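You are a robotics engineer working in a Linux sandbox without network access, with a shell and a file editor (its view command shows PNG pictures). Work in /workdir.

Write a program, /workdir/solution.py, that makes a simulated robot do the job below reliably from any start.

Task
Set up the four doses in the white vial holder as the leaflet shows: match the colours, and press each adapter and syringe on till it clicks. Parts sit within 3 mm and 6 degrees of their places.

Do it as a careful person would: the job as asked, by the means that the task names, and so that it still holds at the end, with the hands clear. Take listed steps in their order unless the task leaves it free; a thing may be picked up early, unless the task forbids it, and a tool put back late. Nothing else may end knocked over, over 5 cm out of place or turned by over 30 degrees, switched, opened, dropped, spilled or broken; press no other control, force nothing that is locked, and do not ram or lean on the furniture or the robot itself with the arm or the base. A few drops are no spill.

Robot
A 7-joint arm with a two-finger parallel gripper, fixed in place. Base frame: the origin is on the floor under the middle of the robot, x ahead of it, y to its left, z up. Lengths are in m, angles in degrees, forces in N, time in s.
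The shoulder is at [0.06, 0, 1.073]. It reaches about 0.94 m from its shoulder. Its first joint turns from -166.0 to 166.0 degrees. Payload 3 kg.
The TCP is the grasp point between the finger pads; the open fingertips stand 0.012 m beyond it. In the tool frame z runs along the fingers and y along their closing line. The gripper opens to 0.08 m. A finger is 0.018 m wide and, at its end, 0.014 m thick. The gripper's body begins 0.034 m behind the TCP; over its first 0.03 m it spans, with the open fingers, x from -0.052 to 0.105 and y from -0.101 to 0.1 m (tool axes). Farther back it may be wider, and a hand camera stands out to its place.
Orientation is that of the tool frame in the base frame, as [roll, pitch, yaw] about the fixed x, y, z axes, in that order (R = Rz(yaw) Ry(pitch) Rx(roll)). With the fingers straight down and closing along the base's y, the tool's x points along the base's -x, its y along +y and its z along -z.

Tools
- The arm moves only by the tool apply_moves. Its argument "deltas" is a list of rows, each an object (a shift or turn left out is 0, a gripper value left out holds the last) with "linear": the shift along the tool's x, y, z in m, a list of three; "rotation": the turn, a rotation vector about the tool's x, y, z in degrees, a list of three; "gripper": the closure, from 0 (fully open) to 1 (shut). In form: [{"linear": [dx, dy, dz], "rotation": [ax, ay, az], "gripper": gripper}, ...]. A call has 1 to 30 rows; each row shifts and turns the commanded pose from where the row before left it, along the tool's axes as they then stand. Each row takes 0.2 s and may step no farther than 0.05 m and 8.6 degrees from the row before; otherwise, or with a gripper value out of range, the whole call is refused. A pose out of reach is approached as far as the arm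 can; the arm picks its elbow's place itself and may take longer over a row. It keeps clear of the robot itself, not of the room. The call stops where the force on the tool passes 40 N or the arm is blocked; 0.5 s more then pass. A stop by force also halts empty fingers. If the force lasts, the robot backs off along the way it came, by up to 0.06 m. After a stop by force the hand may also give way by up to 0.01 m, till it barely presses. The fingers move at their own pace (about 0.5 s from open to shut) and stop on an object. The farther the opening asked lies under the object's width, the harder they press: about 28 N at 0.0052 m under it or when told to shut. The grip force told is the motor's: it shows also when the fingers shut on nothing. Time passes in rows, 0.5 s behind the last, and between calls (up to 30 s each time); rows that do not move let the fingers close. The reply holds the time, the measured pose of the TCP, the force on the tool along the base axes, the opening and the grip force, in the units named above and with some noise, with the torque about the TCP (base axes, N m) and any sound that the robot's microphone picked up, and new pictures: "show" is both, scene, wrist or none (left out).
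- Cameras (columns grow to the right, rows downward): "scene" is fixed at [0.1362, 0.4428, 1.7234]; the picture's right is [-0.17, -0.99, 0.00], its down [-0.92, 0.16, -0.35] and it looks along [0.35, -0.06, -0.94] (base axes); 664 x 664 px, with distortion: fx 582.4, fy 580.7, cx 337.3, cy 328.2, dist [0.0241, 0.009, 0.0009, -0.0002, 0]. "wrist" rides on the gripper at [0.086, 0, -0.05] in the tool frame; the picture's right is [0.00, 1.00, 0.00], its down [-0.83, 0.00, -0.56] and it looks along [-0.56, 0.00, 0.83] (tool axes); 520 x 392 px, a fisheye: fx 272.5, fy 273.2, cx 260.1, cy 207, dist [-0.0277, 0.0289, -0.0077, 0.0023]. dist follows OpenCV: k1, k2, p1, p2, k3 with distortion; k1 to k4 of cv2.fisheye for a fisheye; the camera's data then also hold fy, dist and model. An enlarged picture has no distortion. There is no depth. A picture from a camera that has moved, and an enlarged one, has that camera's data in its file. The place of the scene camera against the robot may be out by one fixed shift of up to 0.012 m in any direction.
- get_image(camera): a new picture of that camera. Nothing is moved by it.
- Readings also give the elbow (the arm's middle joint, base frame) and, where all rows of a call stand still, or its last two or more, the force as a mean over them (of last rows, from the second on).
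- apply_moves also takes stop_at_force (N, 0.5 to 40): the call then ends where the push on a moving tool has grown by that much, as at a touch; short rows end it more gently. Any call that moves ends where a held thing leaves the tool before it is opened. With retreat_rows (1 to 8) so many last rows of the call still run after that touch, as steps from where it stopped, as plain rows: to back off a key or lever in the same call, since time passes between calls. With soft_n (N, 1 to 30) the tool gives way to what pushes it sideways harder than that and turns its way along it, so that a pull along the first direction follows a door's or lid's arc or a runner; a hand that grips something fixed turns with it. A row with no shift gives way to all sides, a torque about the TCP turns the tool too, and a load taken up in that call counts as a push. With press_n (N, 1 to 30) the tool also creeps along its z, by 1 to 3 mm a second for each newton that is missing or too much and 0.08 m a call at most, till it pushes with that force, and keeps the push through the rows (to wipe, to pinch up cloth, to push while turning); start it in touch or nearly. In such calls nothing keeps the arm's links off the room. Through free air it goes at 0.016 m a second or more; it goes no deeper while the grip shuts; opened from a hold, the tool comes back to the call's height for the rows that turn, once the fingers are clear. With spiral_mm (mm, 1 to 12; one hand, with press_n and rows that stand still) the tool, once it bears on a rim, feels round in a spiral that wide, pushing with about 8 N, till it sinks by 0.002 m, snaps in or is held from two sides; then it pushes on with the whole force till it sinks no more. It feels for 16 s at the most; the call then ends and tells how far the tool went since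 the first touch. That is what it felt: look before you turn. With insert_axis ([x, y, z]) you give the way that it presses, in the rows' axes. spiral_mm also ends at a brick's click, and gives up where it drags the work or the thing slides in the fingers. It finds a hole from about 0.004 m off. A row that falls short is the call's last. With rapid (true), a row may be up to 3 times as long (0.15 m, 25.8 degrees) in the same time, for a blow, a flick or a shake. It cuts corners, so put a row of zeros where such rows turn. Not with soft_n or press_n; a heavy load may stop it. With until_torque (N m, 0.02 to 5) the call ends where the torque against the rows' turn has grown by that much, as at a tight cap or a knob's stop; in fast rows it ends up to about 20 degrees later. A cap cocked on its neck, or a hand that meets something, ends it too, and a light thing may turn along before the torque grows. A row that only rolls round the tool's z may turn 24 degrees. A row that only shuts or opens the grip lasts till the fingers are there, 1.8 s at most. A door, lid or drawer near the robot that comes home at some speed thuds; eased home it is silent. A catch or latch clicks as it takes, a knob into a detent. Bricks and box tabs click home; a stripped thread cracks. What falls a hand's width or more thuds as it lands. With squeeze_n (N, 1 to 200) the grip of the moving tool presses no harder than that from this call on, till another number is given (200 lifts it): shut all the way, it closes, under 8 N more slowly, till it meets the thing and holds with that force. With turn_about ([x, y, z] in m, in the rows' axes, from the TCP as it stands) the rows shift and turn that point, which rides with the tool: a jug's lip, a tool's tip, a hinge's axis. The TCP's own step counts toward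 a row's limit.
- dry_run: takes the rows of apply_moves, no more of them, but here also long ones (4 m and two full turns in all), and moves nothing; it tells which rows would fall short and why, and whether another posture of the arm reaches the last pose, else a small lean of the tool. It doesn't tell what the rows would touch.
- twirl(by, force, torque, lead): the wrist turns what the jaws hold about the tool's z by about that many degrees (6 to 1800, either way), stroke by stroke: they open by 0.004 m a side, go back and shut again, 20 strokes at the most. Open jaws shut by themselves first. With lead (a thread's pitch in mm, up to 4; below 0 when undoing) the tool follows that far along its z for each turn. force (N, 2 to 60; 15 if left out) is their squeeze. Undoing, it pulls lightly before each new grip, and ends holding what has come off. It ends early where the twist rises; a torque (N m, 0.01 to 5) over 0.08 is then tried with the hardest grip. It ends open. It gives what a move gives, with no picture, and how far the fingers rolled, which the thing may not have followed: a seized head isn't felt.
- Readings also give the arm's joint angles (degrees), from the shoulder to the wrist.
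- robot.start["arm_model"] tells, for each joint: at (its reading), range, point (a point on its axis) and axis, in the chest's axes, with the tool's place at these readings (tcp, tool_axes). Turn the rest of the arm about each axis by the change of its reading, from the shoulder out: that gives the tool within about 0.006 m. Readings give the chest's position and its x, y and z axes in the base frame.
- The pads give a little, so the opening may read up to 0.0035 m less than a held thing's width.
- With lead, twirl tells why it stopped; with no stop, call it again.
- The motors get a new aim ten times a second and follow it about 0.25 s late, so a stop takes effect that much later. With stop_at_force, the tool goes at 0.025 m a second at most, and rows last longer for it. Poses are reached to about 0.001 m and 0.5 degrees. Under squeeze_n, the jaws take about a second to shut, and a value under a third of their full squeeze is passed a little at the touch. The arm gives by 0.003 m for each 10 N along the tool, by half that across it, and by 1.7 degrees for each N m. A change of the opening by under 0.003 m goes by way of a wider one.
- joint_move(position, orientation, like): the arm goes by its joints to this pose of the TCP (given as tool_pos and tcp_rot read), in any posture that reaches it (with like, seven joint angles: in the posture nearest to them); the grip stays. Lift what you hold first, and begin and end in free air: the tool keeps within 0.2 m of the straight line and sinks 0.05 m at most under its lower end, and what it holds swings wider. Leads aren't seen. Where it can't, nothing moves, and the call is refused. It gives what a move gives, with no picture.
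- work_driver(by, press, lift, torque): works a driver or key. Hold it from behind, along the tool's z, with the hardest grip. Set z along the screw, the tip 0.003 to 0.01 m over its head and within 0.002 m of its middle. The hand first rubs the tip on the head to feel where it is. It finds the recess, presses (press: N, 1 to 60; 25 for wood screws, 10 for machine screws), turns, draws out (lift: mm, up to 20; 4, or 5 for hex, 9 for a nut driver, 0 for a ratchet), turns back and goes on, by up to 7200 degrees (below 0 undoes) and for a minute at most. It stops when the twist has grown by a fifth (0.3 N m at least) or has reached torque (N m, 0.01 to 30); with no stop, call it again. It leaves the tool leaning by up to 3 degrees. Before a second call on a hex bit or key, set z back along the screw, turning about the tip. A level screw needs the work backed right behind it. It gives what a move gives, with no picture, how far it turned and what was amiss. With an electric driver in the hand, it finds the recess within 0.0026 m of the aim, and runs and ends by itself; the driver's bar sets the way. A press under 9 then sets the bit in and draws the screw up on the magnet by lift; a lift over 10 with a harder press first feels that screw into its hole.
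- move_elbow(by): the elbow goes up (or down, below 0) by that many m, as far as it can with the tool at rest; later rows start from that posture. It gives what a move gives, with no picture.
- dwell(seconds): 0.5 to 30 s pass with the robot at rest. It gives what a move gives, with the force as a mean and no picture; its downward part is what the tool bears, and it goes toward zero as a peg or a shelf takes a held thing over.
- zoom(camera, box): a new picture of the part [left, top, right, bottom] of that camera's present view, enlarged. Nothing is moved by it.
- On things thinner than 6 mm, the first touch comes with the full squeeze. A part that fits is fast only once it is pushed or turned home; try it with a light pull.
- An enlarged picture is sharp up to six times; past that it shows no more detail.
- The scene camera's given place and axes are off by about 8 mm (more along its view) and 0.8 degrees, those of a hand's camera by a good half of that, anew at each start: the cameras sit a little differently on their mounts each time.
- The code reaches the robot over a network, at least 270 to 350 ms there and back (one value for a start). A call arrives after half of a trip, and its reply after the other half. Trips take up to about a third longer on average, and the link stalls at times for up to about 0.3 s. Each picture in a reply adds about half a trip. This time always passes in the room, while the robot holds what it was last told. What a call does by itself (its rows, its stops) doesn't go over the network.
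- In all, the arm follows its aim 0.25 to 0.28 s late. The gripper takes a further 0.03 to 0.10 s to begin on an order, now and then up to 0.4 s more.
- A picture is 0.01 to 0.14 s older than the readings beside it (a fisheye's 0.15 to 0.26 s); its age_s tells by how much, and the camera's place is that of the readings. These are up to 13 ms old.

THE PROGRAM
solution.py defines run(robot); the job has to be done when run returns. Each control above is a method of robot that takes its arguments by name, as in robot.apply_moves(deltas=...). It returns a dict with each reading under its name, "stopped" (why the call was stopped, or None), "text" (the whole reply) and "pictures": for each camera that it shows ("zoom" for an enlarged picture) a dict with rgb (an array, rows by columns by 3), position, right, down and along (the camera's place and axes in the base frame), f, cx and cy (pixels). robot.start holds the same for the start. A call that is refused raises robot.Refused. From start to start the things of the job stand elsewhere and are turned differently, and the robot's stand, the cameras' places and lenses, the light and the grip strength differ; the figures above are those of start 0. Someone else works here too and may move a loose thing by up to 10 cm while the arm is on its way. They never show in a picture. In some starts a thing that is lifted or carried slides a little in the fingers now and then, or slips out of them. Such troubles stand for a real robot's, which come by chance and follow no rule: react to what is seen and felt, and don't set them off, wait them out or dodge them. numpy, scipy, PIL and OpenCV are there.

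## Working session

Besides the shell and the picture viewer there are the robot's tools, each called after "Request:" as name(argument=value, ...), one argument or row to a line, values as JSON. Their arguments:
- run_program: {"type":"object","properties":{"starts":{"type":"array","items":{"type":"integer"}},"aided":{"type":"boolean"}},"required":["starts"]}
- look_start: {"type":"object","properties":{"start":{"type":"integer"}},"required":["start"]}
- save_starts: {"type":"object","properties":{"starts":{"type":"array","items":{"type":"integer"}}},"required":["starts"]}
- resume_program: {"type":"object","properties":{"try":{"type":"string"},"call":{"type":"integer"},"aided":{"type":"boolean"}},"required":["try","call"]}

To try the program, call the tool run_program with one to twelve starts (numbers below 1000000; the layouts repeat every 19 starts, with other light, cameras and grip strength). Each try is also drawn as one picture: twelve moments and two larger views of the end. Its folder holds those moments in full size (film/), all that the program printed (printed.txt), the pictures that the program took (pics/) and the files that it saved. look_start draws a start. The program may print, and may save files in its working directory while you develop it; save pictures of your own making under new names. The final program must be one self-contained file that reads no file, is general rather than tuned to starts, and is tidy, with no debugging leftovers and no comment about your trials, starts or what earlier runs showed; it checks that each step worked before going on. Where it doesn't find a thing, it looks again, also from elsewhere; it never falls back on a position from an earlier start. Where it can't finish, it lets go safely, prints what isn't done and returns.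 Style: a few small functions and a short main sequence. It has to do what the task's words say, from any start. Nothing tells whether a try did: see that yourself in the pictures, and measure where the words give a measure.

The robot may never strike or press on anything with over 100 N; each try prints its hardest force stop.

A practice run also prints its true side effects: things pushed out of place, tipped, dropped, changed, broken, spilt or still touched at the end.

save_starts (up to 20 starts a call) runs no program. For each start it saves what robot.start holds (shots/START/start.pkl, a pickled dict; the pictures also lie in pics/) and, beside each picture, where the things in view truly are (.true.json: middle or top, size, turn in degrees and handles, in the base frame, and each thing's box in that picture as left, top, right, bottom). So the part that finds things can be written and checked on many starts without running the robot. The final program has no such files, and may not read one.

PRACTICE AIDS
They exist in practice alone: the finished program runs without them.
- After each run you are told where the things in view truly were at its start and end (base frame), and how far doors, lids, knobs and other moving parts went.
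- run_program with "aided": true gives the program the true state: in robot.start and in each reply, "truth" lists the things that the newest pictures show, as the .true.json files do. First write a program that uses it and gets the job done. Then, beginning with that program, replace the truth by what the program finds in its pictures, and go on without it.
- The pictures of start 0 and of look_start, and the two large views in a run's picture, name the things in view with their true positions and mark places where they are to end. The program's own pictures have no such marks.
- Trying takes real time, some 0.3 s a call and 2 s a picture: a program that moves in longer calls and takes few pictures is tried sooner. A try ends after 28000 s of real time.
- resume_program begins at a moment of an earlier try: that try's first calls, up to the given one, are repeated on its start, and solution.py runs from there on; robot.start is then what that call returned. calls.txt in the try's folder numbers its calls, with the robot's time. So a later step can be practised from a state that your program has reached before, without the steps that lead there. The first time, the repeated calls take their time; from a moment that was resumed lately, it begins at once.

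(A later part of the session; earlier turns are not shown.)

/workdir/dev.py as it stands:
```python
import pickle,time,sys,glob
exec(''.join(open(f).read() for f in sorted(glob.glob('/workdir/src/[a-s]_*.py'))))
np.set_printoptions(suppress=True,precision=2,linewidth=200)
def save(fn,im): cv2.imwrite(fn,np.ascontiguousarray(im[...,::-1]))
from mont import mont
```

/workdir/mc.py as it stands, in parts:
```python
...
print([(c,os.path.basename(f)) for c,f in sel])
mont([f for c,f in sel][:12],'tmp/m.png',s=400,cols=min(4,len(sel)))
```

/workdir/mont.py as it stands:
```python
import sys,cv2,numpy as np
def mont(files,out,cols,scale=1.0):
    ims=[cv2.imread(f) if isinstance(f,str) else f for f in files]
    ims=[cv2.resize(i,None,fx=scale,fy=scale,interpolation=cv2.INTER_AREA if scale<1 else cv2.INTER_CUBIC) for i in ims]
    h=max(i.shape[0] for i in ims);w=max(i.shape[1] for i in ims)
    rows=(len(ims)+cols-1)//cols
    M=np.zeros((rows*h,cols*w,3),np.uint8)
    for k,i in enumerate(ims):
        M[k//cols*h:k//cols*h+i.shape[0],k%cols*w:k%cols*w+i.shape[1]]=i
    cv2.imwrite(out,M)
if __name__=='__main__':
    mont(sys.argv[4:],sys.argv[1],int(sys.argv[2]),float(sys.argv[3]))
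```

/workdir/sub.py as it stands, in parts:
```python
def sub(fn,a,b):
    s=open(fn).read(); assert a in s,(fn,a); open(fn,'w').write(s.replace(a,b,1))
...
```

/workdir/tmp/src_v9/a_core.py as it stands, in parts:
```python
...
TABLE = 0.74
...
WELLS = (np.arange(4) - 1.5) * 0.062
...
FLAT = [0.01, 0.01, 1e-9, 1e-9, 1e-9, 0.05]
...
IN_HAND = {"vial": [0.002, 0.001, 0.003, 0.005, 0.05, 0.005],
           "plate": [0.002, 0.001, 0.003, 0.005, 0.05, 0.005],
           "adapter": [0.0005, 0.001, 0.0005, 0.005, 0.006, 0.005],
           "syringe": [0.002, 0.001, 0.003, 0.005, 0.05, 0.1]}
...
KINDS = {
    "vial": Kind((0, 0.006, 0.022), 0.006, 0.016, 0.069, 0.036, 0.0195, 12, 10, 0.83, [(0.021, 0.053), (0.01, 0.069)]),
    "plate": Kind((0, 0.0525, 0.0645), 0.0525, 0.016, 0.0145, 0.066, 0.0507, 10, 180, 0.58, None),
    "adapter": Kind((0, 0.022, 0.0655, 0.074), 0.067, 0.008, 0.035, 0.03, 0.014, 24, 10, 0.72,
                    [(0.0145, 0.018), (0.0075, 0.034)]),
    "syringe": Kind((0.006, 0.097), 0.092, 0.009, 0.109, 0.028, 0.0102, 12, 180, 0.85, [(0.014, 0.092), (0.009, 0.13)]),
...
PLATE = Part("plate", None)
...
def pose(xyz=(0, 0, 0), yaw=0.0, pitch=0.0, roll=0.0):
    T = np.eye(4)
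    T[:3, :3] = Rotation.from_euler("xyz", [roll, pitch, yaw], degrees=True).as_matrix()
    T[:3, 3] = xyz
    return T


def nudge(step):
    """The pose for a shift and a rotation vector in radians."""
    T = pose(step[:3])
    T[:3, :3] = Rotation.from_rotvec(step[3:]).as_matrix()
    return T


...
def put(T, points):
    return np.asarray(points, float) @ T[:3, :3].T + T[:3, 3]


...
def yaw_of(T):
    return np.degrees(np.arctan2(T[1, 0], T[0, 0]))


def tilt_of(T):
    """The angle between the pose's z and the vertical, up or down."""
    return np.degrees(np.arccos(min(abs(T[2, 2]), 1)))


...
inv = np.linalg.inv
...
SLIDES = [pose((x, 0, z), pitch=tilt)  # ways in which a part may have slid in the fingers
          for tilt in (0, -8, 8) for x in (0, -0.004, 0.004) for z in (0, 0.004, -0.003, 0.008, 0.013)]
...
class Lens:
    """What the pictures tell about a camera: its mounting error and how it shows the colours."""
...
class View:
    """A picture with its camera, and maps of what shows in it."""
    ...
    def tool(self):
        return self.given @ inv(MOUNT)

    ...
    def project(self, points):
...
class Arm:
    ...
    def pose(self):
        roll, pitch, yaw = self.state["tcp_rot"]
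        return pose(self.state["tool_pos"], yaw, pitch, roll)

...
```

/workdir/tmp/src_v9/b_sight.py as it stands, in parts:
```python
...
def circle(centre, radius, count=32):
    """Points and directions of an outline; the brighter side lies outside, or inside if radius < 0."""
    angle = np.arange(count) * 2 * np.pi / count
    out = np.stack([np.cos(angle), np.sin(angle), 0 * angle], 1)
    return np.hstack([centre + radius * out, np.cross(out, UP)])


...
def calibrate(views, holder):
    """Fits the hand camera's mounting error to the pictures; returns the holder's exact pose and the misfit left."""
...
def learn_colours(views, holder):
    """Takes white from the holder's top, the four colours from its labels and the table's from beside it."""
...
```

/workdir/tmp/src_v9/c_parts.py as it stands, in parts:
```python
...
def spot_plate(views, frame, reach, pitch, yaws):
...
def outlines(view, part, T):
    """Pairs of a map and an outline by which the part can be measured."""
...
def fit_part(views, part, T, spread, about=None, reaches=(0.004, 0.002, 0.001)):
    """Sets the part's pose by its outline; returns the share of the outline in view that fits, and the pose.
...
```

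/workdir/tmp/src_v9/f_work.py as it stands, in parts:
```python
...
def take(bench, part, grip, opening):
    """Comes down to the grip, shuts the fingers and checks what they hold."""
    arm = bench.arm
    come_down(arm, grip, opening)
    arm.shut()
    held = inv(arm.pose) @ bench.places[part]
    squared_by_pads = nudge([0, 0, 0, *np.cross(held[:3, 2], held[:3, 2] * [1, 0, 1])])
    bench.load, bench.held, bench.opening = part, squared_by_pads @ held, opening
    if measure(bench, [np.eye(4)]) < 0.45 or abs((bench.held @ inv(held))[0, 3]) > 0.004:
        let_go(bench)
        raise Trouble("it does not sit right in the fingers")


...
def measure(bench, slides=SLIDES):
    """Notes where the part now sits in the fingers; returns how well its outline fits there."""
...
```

```bash
cd /workdir; cat > t71.py <<'E'
from dev import *
import json,os
def debug(*a): print(*a)
run='runs/047_start2008'
def load(f):
    d=json.load(open(f[:-4]+'.json'));d['rgb']=cv2.imread(f)[...,::-1].copy();return d
fs=sorted(glob.glob(run+'/pics/*_wrist.png'),key=lambda f:int(os.path.basename(f).split('_')[0]))
fs=[f for f in fs if not os.path.basename(f).startswith('000')][:12]
print([os.path.basename(f) for f in fs]); print(json.load(open(fs[0][:-4]+'.json')))
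lens=Lens();views=[View(load(f),lens,0.08) for f in fs]
H,mis=calibrate(views[7:],pose((0.351,0.366,TABLE),-45));print(H[:3,3],yaw_of(H),mis,lens.error*1000)
learn_colours(views[7:],H)
P=H@pose((WELLS[1],0,KINDS['plate'].rests[2]))
v=View(load(run+'/pics/160_zoom.png'),lens,0.08)
_,P=spot_plate([v],P,0.015,0.001,range(-4,5));s,P=fit_part([v],PLATE,P,FLAT);print(s,P[:3,3]*1000,yaw_of(P))
v=View(load(run+'/pics/163_zoom.png'),lens,0.066)
s,P=fit_part([v],PLATE,P,FLAT);print(s,P[:3,3]*1000,yaw_of(P))
v=View(load(run+'/pics/170_zoom.png'),lens,0.05)
held=inv(v.tool)@P
sq=nudge([0,0,0,*np.cross(held[:3,2],held[:3,2]*[1,0,1])])@held
print(held[:3,3]*1000,yaw_of(held))
s,S=fit_part([v],PLATE,v.tool@sq,IN_HAND['plate'],v.tool);sl=inv(v.tool)@S@inv(sq);print(s,sl[:3,3]*1000,tilt_of(sl),np.degrees(sl[0,2]),yaw_of(sl), ((inv(v.tool)@S)@inv(held))[:3,3]*1000)
im=v.data['rgb'].copy()
for T,c in ((v.tool@sq,(255,0,0)),(S,(0,255,0))):
    for p in v.project(put(T,outlines(v,PLATE,T)[0][1][:,:3])):
        if abs(p).max()<2000: cv2.circle(im,tuple(int(round(x)) for x in p),2,c,-1)
save('tmp/m.png',im)
E
OMP_NUM_THREADS=1 python t71.py
```

```text
['003_wrist.png', '005_wrist.png', '008_wrist.png', '010_wrist.png', '013_wrist.png', '015_wrist.png', '018_wrist.png', '021_wrist.png', '023_wrist.png', '026_wrist.png', '028_wrist.png', '031_wrist.png']
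{'position': [0.2408, 0.2441, 1.1109], 'right': [-0.7067, 0.7075, -0.0009], 'down': [0.6674, 0.667, 0.3312], 'along': [0.235, 0.2335, -0.9436], 'f': 272.5, 'cx': 260.1, 'cy': 207.0, 'fy': 273.2, 'dist': [-0.0277, 0.0289, -0.0077, 0.0023], 'model': 'fisheye', 'age_s': 0.198}
[0.35 0.37 0.74] -45.08132984578938 0.00010492989963773583 [-1.86 -3.76  6.34 -1.58  0.54  2.63]
0.782608695652174 [330.34 386.73 804.5 ] -44.782390594021074
0.7279411764705882 [330.15 386.51 804.5 ] -44.778750196184035
[ 8.73 -0.39 10.87] -179.665835624652
0.9183673469387755 [ 0.59  0.53 -0.96] 0.5273117265619871 -0.5183205050775677 0.00907613896521017 [ 0.59  0.53 -0.96]
```

View /workdir/tmp/m.png

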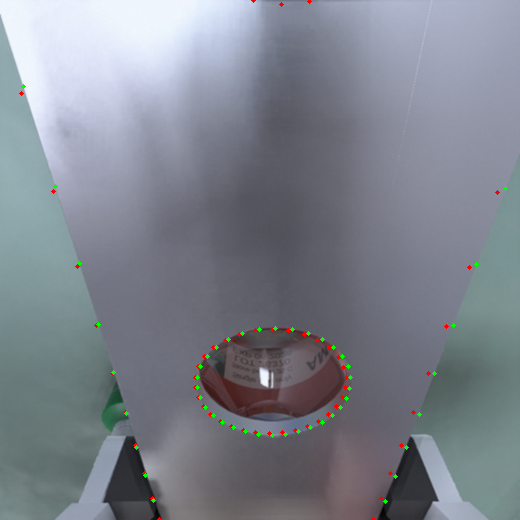

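```bash
cd /workdir; cat >> t71.py <<'E'
rng=np.random.default_rng(0)
v1=View(load(run+'/pics/160_zoom.png'),lens,0.08);v2=View(load(run+'/pics/163_zoom.png'),lens,0.066)
e0=lens.error.copy()
for k in range(24):
    lens.error=e0+rng.normal(0,1,6)*[2e-4,2e-4,2e-4,5e-4,5e-4,5e-4]
    P=H@pose((WELLS[1]+rng.normal(0,5e-4),rng.normal(0,5e-4),KINDS['plate'].rests[2]),180*(k%2))
    _,P=spot_plate([v1],P,0.015,0.001,range(-4,5));s1,P=fit_part([v1],PLATE,P,FLAT);p1=P[:3,3]*1000
    s2,P=fit_part([v2],PLATE,P,FLAT)
    held=inv(v.tool)@P
    sq=nudge([0,0,0,*np.cross(held[:3,2],held[:3,2]*[1,0,1])])@held
    s,S=fit_part([v],PLATE,v.tool@sq,IN_HAND['plate'],v.tool);sl=inv(v.tool)@S@inv(sq)
    print(round(s1,2),p1,round(s2,2),P[:3,3]*1000,round(s,2),sl[:3,3]*1000,round(tilt_of(sl),1))
E
OMP_NUM_THREADS=1 python t71.py | tail -24
```

```text
0.78 [330.36 386.68 804.5 ] 0.75 [330.07 386.53 804.5 ] 0.34 [0.25 0.43 2.3 ] 2.4
0.78 [330.45 386.19 804.5 ] 0.74 [329.71 386.55 804.5 ] 0.33 [0.3  0.45 2.16] 2.3
0.78 [330.28 386.52 804.5 ] 0.75 [329.91 386.52 804.5 ] 0.33 [-0.12  0.43  2.48] 2.1
0.76 [330.32 386.9  804.5 ] 0.69 [330.49 386.45 804.5 ] 0.92 [ 0.93  0.49 -1.13] 0.6
0.78 [330.48 386.7  804.5 ] 0.72 [330.19 386.39 804.5 ] 0.92 [ 0.6   0.54 -0.97] 0.5
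0.79 [330.7  386.76 804.5 ] 0.74 [330.16 386.14 804.5 ] 0.92 [ 0.48  0.55 -0.87] 0.5
0.77 [330.4  387.32 804.5 ] 0.69 [330.69 386.35 804.5 ] 0.36 [0.16 0.57 2.48] 2.3
0.76 [330.46 386.87 804.5 ] 0.68 [330.61 386.27 804.5 ] 0.92 [ 1.09  0.47 -1.26] 0.5
0.77 [330.19 386.64 804.5 ] 0.76 [330.1  386.64 804.5 ] 0.33 [-0.22  0.55  2.75] 2.2
0.78 [330.35 386.89 804.5 ] 0.77 [330.2  386.59 804.5 ] 0.33 [-0.12  0.49  2.65] 2.1
0.78 [330.42 386.65 804.5 ] 0.71 [330.08 386.54 804.5 ] 0.33 [0.07 0.46 2.34] 2.1
0.77 [330.59 386.67 804.5 ] 0.68 [330.41 386.1  804.5 ] 0.94 [ 0.86  0.47 -1.15] 0.5
0.76 [330.26 386.83 804.5 ] 0.68 [330.38 386.44 804.5 ] 0.94 [ 1.04  0.44 -1.2 ] 0.6
0.78 [330.14 386.37 804.5 ] 0.74 [329.89 386.81 804.5 ] 0.33 [0.28 0.44 2.19] 2.4
0.79 [330.34 386.98 804.5 ] 0.75 [330.22 386.5  804.5 ] 0.92 [ 0.53  0.52 -0.9 ] 0.6
0.77 [330.52 387.08 804.5 ] 0.7 [330.51 386.25 804.5 ] 0.36 [0.21 0.59 2.48] 2.3
0.78 [330.16 386.49 804.5 ] 0.71 [329.92 386.62 804.5 ] 0.92 [ 0.65  0.49 -1.02] 0.5
0.76 [330.07 386.96 804.5 ] 0.68 [330.88 386.4  804.5 ] 0.94 [ 1.3   0.35 -1.45] 0.5
0.76 [330.24 386.63 804.5 ] 0.69 [330.35 386.43 804.5 ] 0.92 [ 1.07  0.43 -1.26] 0.5
0.78 [330.5 386.7 804.5] 0.74 [330.02 386.43 804.5 ] 0.92 [ 0.61  0.53 -0.97] 0.6
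0.78 [330.07 386.93 804.5 ] 0.7 [330.31 386.67 804.5 ] 0.94 [ 0.71  0.45 -1.05] 0.6
0.79 [330.19 387.21 804.5 ] 0.75 [330.53 386.64 804.5 ] 0.92 [ 0.51  0.53 -0.88] 0.5
0.76 [330.68 386.62 804.5 ] 0.69 [330.51 385.91 804.5 ] 0.92 [ 1.31  0.42 -1.4 ] 0.5
0.78 [330.31 386.62 804.5 ] 0.71 [330.19 386.43 804.5 ] 0.92 [ 0.68  0.49 -1.04] 0.5
```

```bash
cd /workdir; python - <<'E'
s=open('t71.py').read()
i=s.index("    s,S=fit_part([v],PLATE,v.tool@sq,IN_HAND['plate'],v.tool);sl=inv(v.tool)@S@inv(sq)\n    print(round(s1")
s=s[:i]+"""    a=[round(fit_part([v],PLATE,v.tool@sl@sq,IN_HAND['plate'],v.tool)[0],2) for sl in SLIDES[:3]]
    b=round(fit_part([v],PLATE,v.tool@sq,IN_HAND['plate'],v.tool,(0.002,0.001,0.001))[0],2)
    print(a,b)
"""
open('t72.py','w').write(s)
E
OMP_NUM_THREADS=1 python t72.py | tail -24 | sed 's/np.float64//g' | tr '\n' ';'; grep -n "reaches" src/*.py
```

```text
[(0.34), (0.43), (0.94)] 0.94;[(0.33), (0.43), (0.94)] 0.94;[(0.33), (0.43), (0.94)] 0.94;[(0.92), (0.43), (0.94)] 0.94;[(0.92), (0.32), (0.94)] 0.94;[(0.92), (0.43), (0.94)] 0.94;[(0.36), (0.43), (0.94)] 0.94;[(0.92), (0.43), (0.94)] 0.94;[(0.33), (0.43), (0.94)] 0.94;[(0.33), (0.43), (0.92)] 0.94;[(0.33), (0.4), (0.94)] 0.94;[(0.94), (0.43), (0.94)] 0.94;[(0.94), (0.43), (0.94)] 0.94;[(0.33), (0.43), (0.94)] 0.94;[(0.92), (0.43), (0.94)] 0.94;[(0.36), (0.43), (0.94)] 0.94;[(0.92), (0.33), (0.94)] 0.94;[(0.94), (0.43), (0.94)] 0.94;[(0.92), (0.43), (0.94)] 0.94;[(0.92), (0.43), (0.94)] 0.94;[(0.94), (0.33), (0.94)] 0.94;[(0.92), (0.43), (0.94)] 0.94;[(0.92), (0.43), (0.94)] 0.94;[(0.92), (0.33), (0.94)] 0.94;src/c_parts.py:133:def fit_part(views, part, T, spread, about=None, reaches=(0.004, 0.002, 0.001)):
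src/c_parts.py:145:    for reach in reaches:
```

```bash
cd /workdir; cat > e27.py <<'E'
from sub import *
sub(F,"measure(bench, [np.eye(4)]) < 0.45","measure(bench, SLIDES[:3]) < 0.45")
sub(C,"def fit_part(views, part, T, spread, about=None, reaches=(0.004, 0.002, 0.001)):","def fit_part(views, part, T, spread, about=None):")
sub(C,"    for reach in reaches:","    for reach in (0.004, 0.002, 0.001):")
E
cat sub.py; python e27.py && ./build.sh src/z_dev.py; diff -r tmp/src_v9 src
```

```text
def sub(fn,a,b):
    s=open(fn).read(); assert a in s,(fn,a); open(fn,'w').write(s.replace(a,b,1))
def cut(fn,a,b,new):
    s=open(fn).read(); i=s.index(a); j=s.index(b,i) if b else len(s); open(fn,'w').write(s[:i]+new+s[j:])
A,B,C,D,E,F=['src/%s.py'%n for n in ('a_core','b_sight','c_parts','d_room','e_bench','f_work')]
diff -r tmp/src_v9/c_parts.py src/c_parts.py
133c133
< def fit_part(views, part, T, spread, about=None, reaches=(0.004, 0.002, 0.001)):
---
> def fit_part(views, part, T, spread, about=None):
145c145
<     for reach in reaches:
---
>     for reach in (0.004, 0.002, 0.001):
diff -r tmp/src_v9/f_work.py src/f_work.py
40c40
<     if measure(bench, [np.eye(4)]) < 0.45 or abs((bench.held @ inv(held))[0, 3]) > 0.004:
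---
>     if measure(bench, SLIDES[:3]) < 0.45 or abs((bench.held @ inv(held))[0, 3]) > 0.004:
```

Request:
run_program(
  starts=[1042,1043,1044,1045,1046,1047,1048,1049,1050,1051,1052,1053],
  aided=true,
)

```text
start 1042: the program ran to its end; ended at 629 s after 340 calls; force stops 0; side effects: none; picture: runs/048_start1042/film.png
truly, at the start (base frame, m): neck plate middle [0.371, 0.565, 0.746], turned -45.0 degrees; blue band vial middle [0.002, 0.483, 0.775], turned 74.0 degrees; red band vial middle [0.069, 0.558, 0.775], turned -19.0 degrees; green band vial middle [0.169, 0.62, 0.775], turned -25.0 degrees; yellow band vial middle [0.144, 0.338, 0.775], turned -105.0 degrees; blue vial adapter middle [0.262, 0.397, 0.757], turned -54.0 degrees; blue band syringe middle [0.51, 0.387, 0.811], turned -42.0 degrees; red vial adapter middle [0.227, 0.465, 0.757], turned -7.0 degrees; red band syringe middle [0.436, 0.305, 0.811], turned -42.0 degrees; green vial adapter middle [0.12, 0.423, 0.757], turned 141.0 degrees; green band syringe middle [0.474, 0.346, 0.811], turned -42.0 degrees; yellow vial adapter middle [0.323, 0.338, 0.757], turned 166.0 degrees; yellow band syringe middle [0.397, 0.263, 0.811], turned -42.0 degrees; syringe stand middle [0.453, 0.325, 0.76], turned -42.0 degrees
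truly, at the end (base frame, m): neck plate middle [0.316, 0.472, 0.799], turned -45.0 degrees; blue band vial middle [0.25, 0.537, 0.781], turned 73.0 degrees; red band vial middle [0.293, 0.494, 0.781], turned -19.0 degrees; green band vial middle [0.338, 0.449, 0.781], turned -23.0 degrees; yellow band vial middle [0.381, 0.406, 0.781], turned 106.0 degrees; blue vial adapter middle [0.25, 0.537, 0.824], turned -55.0 degrees; blue band syringe middle [0.251, 0.537, 0.897], turned -44.0 degrees; red vial adapter middle [0.294, 0.494, 0.824], turned -7.0 degrees; red band syringe middle [0.294, 0.494, 0.897], turned -45.0 degrees; green vial adapter middle [0.338, 0.449, 0.824], turned 144.0 degrees; green band syringe middle [0.338, 0.449, 0.897], turned -45.0 degrees; yellow vial adapter middle [0.381, 0.406, 0.824], turned 156.0 degrees; yellow band syringe middle [0.382, 0.405, 0.897], turned -44.0 degrees; syringe stand middle [0.453, 0.325, 0.76], turned -42.0 degrees
truly, parts that move: left spill locker door turns from 0 (shut) to 105 (open) degrees: 0 at the start, 0 to 0 on the way, 0 at the end; brown ward carton right bottom flap turns from 90 (shut) to 0 (open) degrees: -0 at the start, -0 to -0 on the way, -0 at the end; brown ward carton right wall turns from 90 (shut) to 0 (open) degrees: 2 at the start, 2 to 2 on the way, 2 at the end
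All four doses are set up.

start 1043: the program ran to its end; ended at 703 s after 366 calls; force stops 0; side effects: none; picture: runs/048_start1043/film.png
truly, at the start (base frame, m): neck plate middle [0.427, 0.453, 0.746], turned -43.0 degrees; blue band vial middle [0.243, 0.53, 0.775], turned 133.0 degrees; red band vial middle [0.121, 0.487, 0.775], turned -74.0 degrees; green band vial middle [0.274, 0.6, 0.775], turned -180.0 degrees; yellow band vial middle [0.2, 0.468, 0.775], turned -37.0 degrees; blue vial adapter middle [0.277, 0.315, 0.757], turned 31.0 degrees; blue band syringe middle [0.559, 0.29, 0.811], turned -41.0 degrees; red vial adapter middle [0.293, 0.253, 0.757], turned 180.0 degrees; red band syringe middle [0.488, 0.205, 0.811], turned -41.0 degrees; green vial adapter middle [0.211, 0.279, 0.757], turned -127.0 degrees; green band syringe middle [0.525, 0.248, 0.811], turned -41.0 degrees; yellow vial adapter middle [0.193, 0.391, 0.757], turned 58.0 degrees; yellow band syringe middle [0.45, 0.162, 0.811], turned -41.0 degrees; red tape gun middle [0.062, 0.626, 0.769], turned 55.0 degrees; brown ward carton right bottom flap middle [-0.184, 0.7, 0.744], turned to -0.0 degrees (shut 90.0, open 0.0); brown ward carton right wall middle [-0.122, 0.761, 0.744], turned to 2.0 degrees (shut 90.0, open 0.0)
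truly, at the end (base frame, m): neck plate middle [0.352, 0.366, 0.799], turned -45.0 degrees; blue band vial middle [0.285, 0.431, 0.781], turned 134.0 degrees; red band vial middle [0.329, 0.388, 0.781], turned -74.0 degrees; green band vial middle [0.372, 0.344, 0.781], turned 180.0 degrees; yellow band vial middle [0.417, 0.301, 0.781], turned 174.0 degrees; blue vial adapter middle [0.285, 0.432, 0.824], turned 31.0 degrees; blue band syringe middle [0.286, 0.432, 0.897], turned -44.0 degrees; red vial adapter middle [0.329, 0.388, 0.824], turned 177.0 degrees; red band syringe middle [0.33, 0.388, 0.897], turned -45.0 degrees; green vial adapter middle [0.373, 0.344, 0.824], turned -128.0 degrees; green band syringe middle [0.373, 0.344, 0.897], turned -45.0 degrees; yellow vial adapter middle [0.417, 0.301, 0.824], turned 98.0 degrees; yellow band syringe middle [0.418, 0.301, 0.897], turned -45.0 degrees; syringe stand middle [0.505, 0.226, 0.76], turned -41.0 degrees
truly, parts that move: brown ward carton right bottom flap turns from 90 (shut) to 0 (open) degrees: -0 at the start, -0 to -0 on the way, -0 at the end; brown ward carton right wall turns from 90 (shut) to 0 (open) degrees: 2 at the start, 2 to 2 on the way, 2 at the end; left spill locker door turns from 0 (shut) to 105 (open) degrees: 0 at the start, 0 to 0 on the way, 0 at the end; brown ward carton right top flap turns from 90 (shut) to 0 (open) degrees: -0 at the start, -0 to -0 on the way, -0 at the end
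Trouble with the neck plate: the hand met something on its way down.
All four doses are set up.

start 1044: the program ran to its end; ended at 617 s after 316 calls; force stops 0; side effects: none; picture: runs/048_start1044/film.png
truly, at the start (base frame, m): neck plate middle [0.438, 0.614, 0.746], turned -56.0 degrees; blue band vial middle [0.271, 0.623, 0.775], turned 16.0 degrees; red band vial middle [0.354, 0.339, 0.775], turned -11.0 degrees; green band vial middle [0.22, 0.547, 0.775], turned 108.0 degrees; yellow band vial middle [0.127, 0.484, 0.775], turned 111.0 degrees; blue vial adapter middle [0.31, 0.444, 0.757], turned -158.0 degrees; blue band syringe middle [0.587, 0.399, 0.811], turned -34.0 degrees; red vial adapter middle [0.242, 0.392, 0.757], turned -41.0 degrees; red band syringe middle [0.526, 0.307, 0.811], turned -34.0 degrees; green vial adapter middle [0.415, 0.181, 0.757], turned -17.0 degrees; green band syringe middle [0.557, 0.354, 0.811], turned -34.0 degrees; yellow vial adapter middle [0.379, 0.256, 0.757], turned 118.0 degrees; yellow band syringe middle [0.493, 0.26, 0.811], turned -34.0 degrees; red tape gun middle [0.097, 0.732, 0.769], turned 55.0 degrees; syringe stand middle [0.54, 0.33, 0.76], turned -34.0 degrees
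truly, at the end (base frame, m): neck plate middle [0.387, 0.472, 0.799], turned -45.0 degrees; blue band vial middle [0.32, 0.538, 0.781], turned 16.0 degrees; red band vial middle [0.365, 0.494, 0.781], turned -11.0 degrees; green band vial middle [0.408, 0.45, 0.781], turned 107.0 degrees; yellow band vial middle [0.452, 0.406, 0.781], turned -40.0 degrees; blue vial adapter middle [0.321, 0.538, 0.824], turned -158.0 degrees; blue band syringe middle [0.321, 0.538, 0.897], turned -44.0 degrees; red vial adapter middle [0.365, 0.494, 0.824], turned -41.0 degrees; red band syringe middle [0.366, 0.494, 0.897], turned -45.0 degrees; green vial adapter middle [0.408, 0.45, 0.824], turned -20.0 degrees; green band syringe middle [0.409, 0.45, 0.897], turned -45.0 degrees; yellow vial adapter middle [0.452, 0.406, 0.824], turned 77.0 degrees; yellow band syringe middle [0.453, 0.406, 0.897], turned -45.0 degrees; syringe stand middle [0.54, 0.33, 0.76], turned -34.0 degrees
truly, parts that move: left spill locker door turns from 0 (shut) to 105 (open) degrees: 0 at the start, 0 to 0 on the way, 0 at the end; brown ward carton right bottom flap turns from 90 (shut) to 0 (open) degrees: -0 at the start, -0 to -0 on the way, -0 at the end
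All four doses are set up.

start 1045: the program ran to its end; ended at 631 s after 335 calls; force stops 0; side effects: none; picture: runs/048_start1045/film.png
truly, at the start (base frame, m): neck plate middle [0.534, 0.578, 0.746], turned -44.0 degrees; blue band vial middle [0.343, 0.455, 0.775], turned -144.0 degrees; red band vial middle [0.198, 0.53, 0.775], turned -67.0 degrees; green band vial middle [0.389, 0.726, 0.775], turned -62.0 degrees; yellow band vial middle [0.278, 0.63, 0.775], turned -23.0 degrees; blue vial adapter middle [0.355, 0.345, 0.757], turned -53.0 degrees; blue band syringe middle [0.682, 0.402, 0.811], turned -51.0 degrees; red vial adapter middle [0.306, 0.529, 0.757], turned 39.0 degrees; red band syringe middle [0.597, 0.332, 0.811], turned -51.0 degrees; green vial adapter middle [0.43, 0.264, 0.757], turned 114.0 degrees; green band syringe middle [0.64, 0.367, 0.811], turned -51.0 degrees; yellow vial adapter middle [0.502, 0.145, 0.757], turned 25.0 degrees; yellow band syringe middle [0.551, 0.297, 0.811], turned -51.0 degrees; red tape gun middle [0.168, 0.732, 0.769], turned 55.0 degrees
truly, at the end (base frame, m): neck plate middle [0.458, 0.472, 0.799], turned -45.0 degrees; blue band vial middle [0.391, 0.538, 0.781], turned -144.0 degrees; red band vial middle [0.435, 0.494, 0.781], turned -66.0 degrees; green band vial middle [0.478, 0.45, 0.781], turned -60.0 degrees; yellow band vial middle [0.522, 0.405, 0.781], turned 178.0 degrees; blue vial adapter middle [0.391, 0.538, 0.824], turned -42.0 degrees; blue band syringe middle [0.392, 0.538, 0.897], turned -45.0 degrees; red vial adapter middle [0.435, 0.493, 0.824], turned 40.0 degrees; red band syringe middle [0.436, 0.493, 0.897], turned -45.0 degrees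; green vial adapter middle [0.478, 0.45, 0.824], turned 115.0 degrees; green band syringe middle [0.479, 0.45, 0.897], turned -44.0 degrees; yellow vial adapter middle [0.522, 0.405, 0.824], turned -15.0 degrees; yellow band syringe middle [0.523, 0.405, 0.897], turned -45.0 degrees; syringe stand middle [0.617, 0.349, 0.76], turned -51.0 degrees
truly, parts that move: left spill locker door turns from 0 (shut) to 105 (open) degrees: 0 at the start, 0 to 0 on the way, 0 at the end; brown ward carton right bottom flap turns from 90 (shut) to 0 (open) degrees: -0 at the start, -0 to -0 on the way, -0 at the end; brown ward carton right wall turns from 90 (shut) to 0 (open) degrees: 2 at the start, 2 to 2 on the way, 2 at the end; brown ward carton right top flap turns from 90 (shut) to 0 (open) degrees: -0 at the start, -0 to -0 on the way, -0 at the end
All four doses are set up.

start 1046: the program ran to its end; ended at 654 s after 335 calls; force stops 0; side effects: none; picture: runs/048_start1046/film.png
truly, at the start (base frame, m): neck plate middle [0.441, 0.655, 0.746], turned -41.0 degrees; blue band vial middle [0.117, 0.679, 0.775], turned 132.0 degrees; red band vial middle [0.328, 0.469, 0.775], turned -81.0 degrees; green band vial middle [0.263, 0.776, 0.775], turned 166.0 degrees; yellow band vial middle [0.191, 0.716, 0.775], turned -128.0 degrees; blue vial adapter middle [0.338, 0.359, 0.757], turned -32.0 degrees; blue band syringe middle [0.553, 0.492, 0.811], turned -47.0 degrees; red vial adapter middle [0.265, 0.566, 0.757], turned 99.0 degrees; red band syringe middle [0.473, 0.415, 0.811], turned -47.0 degrees; green vial adapter middle [0.23, 0.614, 0.757], turned -27.0 degrees; green band syringe middle [0.514, 0.453, 0.811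], turned -47.0 degrees; yellow vial adapter middle [0.18, 0.507, 0.757], turned 91.0 degrees; yellow band syringe middle [0.431, 0.376, 0.811], turned -47.0 degrees; syringe stand middle [0.492, 0.434, 0.76], turned -47.0 degrees
truly, at the end (base frame, m): neck plate middle [0.352, 0.578, 0.799], turned 135.0 degrees; blue band vial middle [0.285, 0.643, 0.781], turned 133.0 degrees; red band vial middle [0.329, 0.6, 0.781], turned -81.0 degrees; green band vial middle [0.373, 0.556, 0.781], turned 177.0 degrees; yellow band vial middle [0.417, 0.511, 0.781], turned 102.0 degrees; blue vial adapter middle [0.285, 0.643, 0.824], turned -32.0 degrees; blue band syringe middle [0.286, 0.643, 0.897], turned -44.0 degrees; red vial adapter middle [0.329, 0.6, 0.824], turned 100.0 degrees; red band syringe middle [0.33, 0.6, 0.897], turned -45.0 degrees; green vial adapter middle [0.373, 0.556, 0.824], turned -27.0 degrees; green band syringe middle [0.373, 0.556, 0.897], turned -45.0 degrees; yellow vial adapter middle [0.417, 0.511, 0.824], turned 51.0 degrees; yellow band syringe middle [0.418, 0.511, 0.897], turned -45.0 degrees; syringe stand middle [0.493, 0.434, 0.76], turned -46.0 degrees
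truly, parts that move: left spill locker door turns from 0 (shut) to 105 (open) degrees: 0 at the start, 0 to 0 on the way, 0 at the end; brown ward carton right wall turns from 90 (shut) to 0 (open) degrees: 2 at the start, 2 to 2 on the way, 2 at the end; brown ward carton right bottom flap turns from 90 (shut) to 0 (open) degrees: -0 at the start, -0 to -0 on the way, -0 at the end
All four doses are set up.

start 1047: the program ran to its end; ended at 769 s after 375 calls; force stops 0; side effects: none; picture: runs/048_start1047/film.png
truly, at the start (base frame, m): neck plate middle [0.44, 0.423, 0.746], turned -43.0 degrees; blue band vial middle [0.213, 0.535, 0.775], turned 31.0 degrees; red band vial middle [0.15, 0.339, 0.775], turned 86.0 degrees; green band vial middle [0.296, 0.567, 0.775], turned -156.0 degrees; yellow band vial middle [0.115, 0.452, 0.775], turned -37.0 degrees; blue vial adapter middle [0.355, 0.259, 0.757], turned 38.0 degrees; blue band syringe middle [0.615, 0.32, 0.811], turned -46.0 degrees; red vial adapter middle [0.438, 0.131, 0.757], turned -3.0 degrees; red band syringe middle [0.536, 0.243, 0.811], turned -46.0 degrees; green vial adapter middle [0.362, 0.14, 0.757], turned 10.0 degrees; green band syringe middle [0.576, 0.282, 0.811], turned -46.0 degrees; yellow vial adapter middle [0.311, 0.183, 0.757], turned -99.0 degrees; yellow band syringe middle [0.494, 0.204, 0.811], turned -46.0 degrees; syringe stand middle [0.554, 0.262, 0.76], turned -46.0 degrees; left spill locker door middle [0.842, 0.156, 0.925], turned to 0.0 degrees (shut 0.0, open 105.0)
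truly, at the end (base frame, m): neck plate middle [0.352, 0.365, 0.799], turned -45.0 degrees; blue band vial middle [0.286, 0.43, 0.781], turned 30.0 degrees; red band vial middle [0.329, 0.387, 0.781], turned 86.0 degrees; green band vial middle [0.373, 0.343, 0.781], turned -158.0 degrees; yellow band vial middle [0.417, 0.3, 0.781], turned 172.0 degrees; blue vial adapter middle [0.286, 0.43, 0.824], turned 36.0 degrees; blue band syringe middle [0.287, 0.43, 0.897], turned -45.0 degrees; red vial adapter middle [0.329, 0.387, 0.824], turned -3.0 degrees; red band syringe middle [0.329, 0.386, 0.897], turned -45.0 degrees; green vial adapter middle [0.373, 0.343, 0.824], turned 11.0 degrees; green band syringe middle [0.374, 0.343, 0.897], turned -45.0 degrees; yellow vial adapter middle [0.417, 0.3, 0.824], turned -81.0 degrees; yellow band syringe middle [0.418, 0.299, 0.897], turned -45.0 degrees; syringe stand middle [0.554, 0.262, 0.76], turned -46.0 degrees
truly, parts that move: left spill locker door turns from 0 (shut) to 105 (open) degrees: 0 at the start, 0 to 0 on the way, 0 at the end; brown ward carton right wall turns from 90 (shut) to 0 (open) degrees: 2 at the start, 2 to 2 on the way, 2 at the end; brown ward carton right bottom flap turns from 90 (shut) to 0 (open) degrees: -0 at the start, -0 to -0 on the way, -0 at the end
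Trouble with the neck plate: the hand met something on its way down.
All four doses are set up.

start 1048: the program ran to its end; ended at 711 s after 352 calls; force stops 0; side effects: none; picture: runs/048_start1048/film.png
truly, at the start (base frame, m): neck plate middle [0.46, 0.521, 0.746], turned -28.0 degrees; blue band vial middle [0.293, 0.405, 0.775], turned 176.0 degrees; red band vial middle [0.144, 0.425, 0.775], turned -141.0 degrees; green band vial middle [0.221, 0.651, 0.775], turned 131.0 degrees; yellow band vial middle [0.146, 0.584, 0.775], turned 109.0 degrees; blue vial adapter middle [0.215, 0.465, 0.757], turned -80.0 degrees; blue band syringe middle [0.56, 0.322, 0.811], turned -45.0 degrees; red vial adapter middle [0.291, 0.26, 0.757], turned 121.0 degrees; red band syringe middle [0.483, 0.243, 0.811], turned -45.0 degrees; green vial adapter middle [0.303, 0.614, 0.757], turned 120.0 degrees; green band syringe middle [0.522, 0.283, 0.811], turned -45.0 degrees; yellow vial adapter middle [0.173, 0.354, 0.757], turned 31.0 degrees; yellow band syringe middle [0.441, 0.204, 0.811], turned -45.0 degrees; syringe stand middle [0.501, 0.263, 0.76], turned -45.0 degrees
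truly, at the end (base frame, m): neck plate middle [0.351, 0.437, 0.799], turned -45.0 degrees; blue band vial middle [0.285, 0.503, 0.781], turned 180.0 degrees; red band vial middle [0.329, 0.459, 0.781], turned -142.0 degrees; green band vial middle [0.373, 0.415, 0.781], turned 131.0 degrees; yellow band vial middle [0.416, 0.371, 0.781], turned 119.0 degrees; blue vial adapter middle [0.285, 0.503, 0.824], turned -79.0 degrees; blue band syringe middle [0.285, 0.503, 0.897], turned -45.0 degrees; red vial adapter middle [0.329, 0.459, 0.824], turned 120.0 degrees; red band syringe middle [0.329, 0.459, 0.897], turned -45.0 degrees; green vial adapter middle [0.373, 0.415, 0.824], turned 119.0 degrees; green band syringe middle [0.374, 0.415, 0.897], turned -46.0 degrees; yellow vial adapter middle [0.417, 0.371, 0.824], turned 31.0 degrees; yellow band syringe middle [0.417, 0.371, 0.897], turned -45.0 degrees; syringe stand middle [0.501, 0.263, 0.76], turned -45.0 degrees
truly, parts that move: left spill locker door turns from 0 (shut) to 105 (open) degrees: 0 at the start, 0 to 0 on the way, 0 at the end; brown ward carton right top flap turns from 90 (shut) to 0 (open) degrees: -0 at the start, -0 to -0 on the way, -0 at the end; brown ward carton right wall turns from 90 (shut) to 0 (open) degrees: 2 at the start, 2 to 2 on the way, 2 at the end
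Trouble with the neck plate: it slipped out.
All four doses are set up.

start 1049: the program ran to its end; ended at 605 s after 321 calls; force stops 0; side effects: none; picture: runs/048_start1049/film.png
truly, at the start (base frame, m): neck plate middle [0.789, 0.186, 0.746], turned -96.0 degrees; blue band vial middle [0.473, 0.341, 0.775], turned -6.0 degrees; red band vial middle [0.581, 0.318, 0.775], turned 9.0 degrees; green band vial middle [0.692, 0.316, 0.775], turned 168.0 degrees; yellow band vial middle [0.484, 0.209, 0.775], turned 53.0 degrees; blue vial adapter middle [0.565, 0.024, 0.757], turned -107.0 degrees; blue band syringe middle [0.752, -0.088, 0.811], turned -84.0 degrees; red vial adapter middle [0.557, 0.203, 0.757], turned 95.0 degrees; red band syringe middle [0.642, -0.101, 0.811], turned -84.0 degrees; green vial adapter middle [0.56, 0.109, 0.757], turned 28.0 degrees; green band syringe middle [0.697, -0.095, 0.811], turned -84.0 degrees; yellow vial adapter middle [0.479, 0.084, 0.757], turned -20.0 degrees; yellow band syringe middle [0.584, -0.106, 0.811], turned -84.0 degrees; red tape gun middle [0.636, 0.499, 0.769], turned 10.0 degrees
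truly, at the end (base frame, m): neck plate middle [0.657, 0.11, 0.799], turned -90.0 degrees; blue band vial middle [0.657, 0.203, 0.781], turned -5.0 degrees; red band vial middle [0.657, 0.142, 0.781], turned 10.0 degrees; green band vial middle [0.658, 0.08, 0.781], turned 168.0 degrees; yellow band vial middle [0.657, 0.018, 0.781], turned -99.0 degrees; blue vial adapter middle [0.657, 0.203, 0.824], turned -106.0 degrees; blue band syringe middle [0.659, 0.203, 0.897], turned -90.0 degrees; red vial adapter middle [0.657, 0.142, 0.824], turned 94.0 degrees; red band syringe middle [0.658, 0.141, 0.897], turned -89.0 degrees; green vial adapter middle [0.658, 0.08, 0.824], turned 28.0 degrees; green band syringe middle [0.659, 0.08, 0.897], turned -90.0 degrees; yellow vial adapter middle [0.657, 0.018, 0.824], turned 18.0 degrees; yellow band syringe middle [0.658, 0.017, 0.897], turned -90.0 degrees; syringe stand middle [0.668, -0.097, 0.76], turned -84.0 degrees
truly, parts that move: left spill locker door turns from 0 (shut) to 105 (open) degrees: 0 at the start, 0 to 0 on the way, 0 at the end; brown ward carton right bottom flap turns from 90 (shut) to 0 (open) degrees: -0 at the start, -0 to -0 on the way, -0 at the end; brown ward carton right wall turns from 90 (shut) to 0 (open) degrees: 2 at the start, 2 to 2 on the way, 2 at the end
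All four doses are set up.

start 1050: the program ran to its end; ended at 654 s after 340 calls; force stops 0; side effects: none; picture: runs/048_start1050/film.png
truly, at the start (base frame, m): neck plate middle [0.444, 0.51, 0.746], turned -47.0 degrees; blue band vial middle [0.137, 0.413, 0.775], turned 12.0 degrees; red band vial middle [0.162, 0.54, 0.775], turned -117.0 degrees; green band vial middle [0.284, 0.621, 0.775], turned -128.0 degrees; yellow band vial middle [0.271, 0.36, 0.775], turned -141.0 degrees; blue vial adapter middle [0.202, 0.292, 0.757], turned -136.0 degrees; blue band syringe middle [0.492, 0.271, 0.811], turned -44.0 degrees; red vial adapter middle [0.202, 0.488, 0.757], turned -58.0 degrees; red band syringe middle [0.415, 0.192, 0.811], turned -44.0 degrees; green vial adapter middle [0.196, 0.352, 0.757], turned -149.0 degrees; green band syringe middle [0.455, 0.232, 0.811], turned -44.0 degrees; yellow vial adapter middle [0.328, 0.324, 0.757], turned 16.0 degrees; yellow band syringe middle [0.375, 0.151, 0.811], turned -44.0 degrees; syringe stand middle [0.433, 0.211, 0.76], turned -44.0 degrees; left spill locker door middle [0.842, 0.227, 0.925], turned to 0.0 degrees (shut 0.0, open 105.0)
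truly, at the end (base frame, m): neck plate middle [0.352, 0.436, 0.799], turned -45.0 degrees; blue band vial middle [0.286, 0.502, 0.781], turned 12.0 degrees; red band vial middle [0.329, 0.458, 0.781], turned -117.0 degrees; green band vial middle [0.373, 0.415, 0.781], turned -128.0 degrees; yellow band vial middle [0.416, 0.371, 0.781], turned -92.0 degrees; blue vial adapter middle [0.286, 0.502, 0.824], turned -125.0 degrees; blue band syringe middle [0.287, 0.502, 0.897], turned -45.0 degrees; red vial adapter middle [0.329, 0.458, 0.824], turned -55.0 degrees; red band syringe middle [0.33, 0.458, 0.897], turned -46.0 degrees; green vial adapter middle [0.374, 0.415, 0.824], turned -147.0 degrees; green band syringe middle [0.375, 0.415, 0.897], turned -46.0 degrees; yellow vial adapter middle [0.416, 0.371, 0.824], turned -15.0 degrees; yellow band syringe middle [0.417, 0.37, 0.897], turned -44.0 degrees; syringe stand middle [0.434, 0.211, 0.76], turned -44.0 degrees
truly, parts that move: left spill locker door turns from 0 (shut) to 105 (open) degrees: 0 at the start, 0 to 0 on the way, 0 at the end; brown ward carton right wall turns from 90 (shut) to 0 (open) degrees: 2 at the start, 2 to 2 on the way, 2 at the end
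All four doses are set up.

start 1051: the program ran to its end; ended at 586 s after 316 calls; force stops 0; side effects: none; picture: runs/048_start1051/film.png
truly, at the start (base frame, m): neck plate middle [0.526, 0.537, 0.746], turned -43.0 degrees; blue band vial middle [0.253, 0.382, 0.775], turned -90.0 degrees; red band vial middle [0.31, 0.741, 0.775], turned 144.0 degrees; green band vial middle [0.214, 0.608, 0.775], turned -141.0 degrees; yellow band vial middle [0.357, 0.284, 0.775], turned -97.0 degrees; blue vial adapter middle [0.221, 0.53, 0.757], turned -73.0 degrees; blue band syringe middle [0.566, 0.381, 0.811], turned -44.0 degrees; red vial adapter middle [0.312, 0.431, 0.757], turned -29.0 degrees; red band syringe middle [0.49, 0.301, 0.811], turned -44.0 degrees; green vial adapter middle [0.143, 0.529, 0.757], turned -87.0 degrees; green band syringe middle [0.529, 0.341, 0.811], turned -44.0 degrees; yellow vial adapter middle [0.183, 0.455, 0.757], turned 109.0 degrees; yellow band syringe middle [0.45, 0.26, 0.811], turned -44.0 degrees; red tape gun middle [0.097, 0.732, 0.769], turned 55.0 degrees
truly, at the end (base frame, m): neck plate middle [0.387, 0.472, 0.799], turned -45.0 degrees; blue band vial middle [0.32, 0.537, 0.781], turned -89.0 degrees; red band vial middle [0.364, 0.493, 0.781], turned 144.0 degrees; green band vial middle [0.408, 0.45, 0.781], turned -141.0 degrees; yellow band vial middle [0.452, 0.406, 0.781], turned -137.0 degrees; blue vial adapter middle [0.32, 0.537, 0.824], turned -72.0 degrees; blue band syringe middle [0.321, 0.537, 0.897], turned -45.0 degrees; red vial adapter middle [0.364, 0.493, 0.824], turned -26.0 degrees; red band syringe middle [0.365, 0.493, 0.897], turned -45.0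 degrees; green vial adapter middle [0.408, 0.45, 0.824], turned -86.0 degrees; green band syringe middle [0.409, 0.45, 0.897], turned -45.0 degrees; yellow vial adapter middle [0.452, 0.406, 0.824], turned 49.0 degrees; yellow band syringe middle [0.453, 0.406, 0.897], turned -45.0 degrees; syringe stand middle [0.508, 0.321, 0.76], turned -44.0 degrees
truly, parts that move: left spill locker door turns from 0 (shut) to 105 (open) degrees: 0 at the start, 0 to 0 on the way, 0 at the end; brown ward carton back top flap turns from 90 (shut) to 0 (open) degrees: 0 at the start, 0 to 0 on the way, 0 at the end; brown ward carton right top flap turns from 90 (shut) to 0 (open) degrees: -0 at the start, -0 to -0 on the way, -0 at the end; brown ward carton right wall turns from 90 (shut) to 0 (open) degrees: 2 at the start, 2 to 2 on the way, 2 at the end; brown ward carton right bottom flap turns from 90 (shut) to 0 (open) degrees: -0 at the start, -0 to -0 on the way, -0 at the end
All four doses are set up.

start 1052: the program ran to its end; ended at 614 s after 318 calls; force stops 0; side effects: none; picture: runs/048_start1052/film.png
truly, at the start (base frame, m): neck plate middle [0.468, 0.496, 0.746], turned -40.0 degrees; blue band vial middle [0.29, 0.593, 0.775], turned -103.0 degrees; red band vial middle [0.204, 0.441, 0.775], turned 0.0 degrees; green band vial middle [0.353, 0.648, 0.775], turned 135.0 degrees; yellow band vial middle [0.169, 0.525, 0.775], turned -78.0 degrees; blue vial adapter middle [0.218, 0.571, 0.757], turned 80.0 degrees; blue band syringe middle [0.601, 0.298, 0.811], turned -48.0 degrees; red vial adapter middle [0.334, 0.287, 0.757], turned 66.0 degrees; red band syringe middle [0.519, 0.224, 0.811], turned -48.0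 degrees; green vial adapter middle [0.281, 0.32, 0.757], turned 84.0 degrees; green band syringe middle [0.561, 0.261, 0.811], turned -48.0 degrees; yellow vial adapter middle [0.408, 0.245, 0.757], turned -86.0 degrees; yellow band syringe middle [0.476, 0.186, 0.811], turned -48.0 degrees; syringe stand middle [0.538, 0.242, 0.76], turned -48.0 degrees
truly, at the end (base frame, m): neck plate middle [0.387, 0.401, 0.799], turned -45.0 degrees; blue band vial middle [0.321, 0.467, 0.781], turned -104.0 degrees; red band vial middle [0.365, 0.424, 0.781], turned -3.0 degrees; green band vial middle [0.409, 0.38, 0.781], turned 135.0 degrees; yellow band vial middle [0.451, 0.336, 0.781], turned -119.0 degrees; blue vial adapter middle [0.322, 0.467, 0.824], turned 79.0 degrees; blue band syringe middle [0.323, 0.467, 0.897], turned -45.0 degrees; red vial adapter middle [0.365, 0.424, 0.824], turned 63.0 degrees; red band syringe middle [0.366, 0.424, 0.897], turned -45.0 degrees; green vial adapter middle [0.409, 0.38, 0.824], turned 85.0 degrees; green band syringe middle [0.41, 0.379, 0.897], turned -45.0 degrees; yellow vial adapter middle [0.452, 0.336, 0.824], turned -87.0 degrees; yellow band syringe middle [0.452, 0.336, 0.897], turned -44.0 degrees; syringe stand middle [0.539, 0.242, 0.76], turned -48.0 degrees
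truly, parts that move: left spill locker door turns from 0 (shut) to 105 (open) degrees: 0 at the start, 0 to 0 on the way, 0 at the end; brown ward carton right wall turns from 90 (shut) to 0 (open) degrees: 2 at the start, 2 to 2 on the way, 2 at the end; brown ward carton right bottom flap turns from 90 (shut) to 0 (open) degrees: -0 at the start, -0 to -0 on the way, -0 at the end
All four doses are set up.

start 1053: the program ran to its end; ended at 586 s after 321 calls; force stops 0; side effects: none; picture: runs/048_start1053/film.png
truly, at the start (base frame, m): neck plate middle [0.583, 0.139, 0.746], turned -70.0 degrees; blue band vial middle [0.295, 0.272, 0.775], turned -154.0 degrees; red band vial middle [0.44, 0.319, 0.775], turned -13.0 degrees; green band vial middle [0.387, 0.183, 0.775], turned -40.0 degrees; yellow band vial middle [0.303, 0.138, 0.775], turned -29.0 degrees; blue vial adapter middle [0.361, 0.033, 0.757], turned 13.0 degrees; blue band syringe middle [0.583, -0.167, 0.811], turned -94.0 degrees; red vial adapter middle [0.306, -0.113, 0.757], turned 84.0 degrees; red band syringe middle [0.473, -0.159, 0.811], turned -94.0 degrees; green vial adapter middle [0.361, -0.033, 0.757], turned -39.0 degrees; green band syringe middle [0.529, -0.164, 0.811], turned -94.0 degrees; yellow vial adapter middle [0.278, 0.019, 0.757], turned 24.0 degrees; yellow band syringe middle [0.416, -0.154, 0.811], turned -94.0 degrees
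truly, at the end (base frame, m): neck plate middle [0.457, 0.06, 0.799], turned -90.0 degrees; blue band vial middle [0.457, 0.154, 0.781], turned -154.0 degrees; red band vial middle [0.457, 0.092, 0.781], turned -13.0 degrees; green band vial middle [0.457, 0.03, 0.781], turned -39.0 degrees; yellow band vial middle [0.456, -0.033, 0.781], turned 11.0 degrees; blue vial adapter middle [0.457, 0.154, 0.824], turned 13.0 degrees; blue band syringe middle [0.458, 0.153, 0.897], turned -90.0 degrees; red vial adapter middle [0.457, 0.092, 0.824], turned 84.0 degrees; red band syringe middle [0.457, 0.091, 0.897], turned -90.0 degrees; green vial adapter middle [0.457, 0.03, 0.824], turned -38.0 degrees; green band syringe middle [0.457, 0.029, 0.897], turned -90.0 degrees; yellow vial adapter middle [0.457, -0.033, 0.824], turned 43.0 degrees; yellow band syringe middle [0.457, -0.033, 0.897], turned -90.0 degrees; syringe stand middle [0.5, -0.161, 0.76], turned -94.0 degrees; dose leaflet middle [0.775, 0.121, 0.873], turned -92.0 degrees
truly, parts that move: left spill locker door turns from 0 (shut) to 105 (open) degrees: 0 at the start, 0 to 0 on the way, 0 at the end; brown ward carton right bottom flap turns from 90 (shut) to 0 (open) degrees: -0 at the start, -0 to -0 on the way, -0 at the end; brown ward carton right wall turns from 90 (shut) to 0 (open) degrees: 2 at the start, 2 to 2 on the way, 2 at the end
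All four doses are set up.
```

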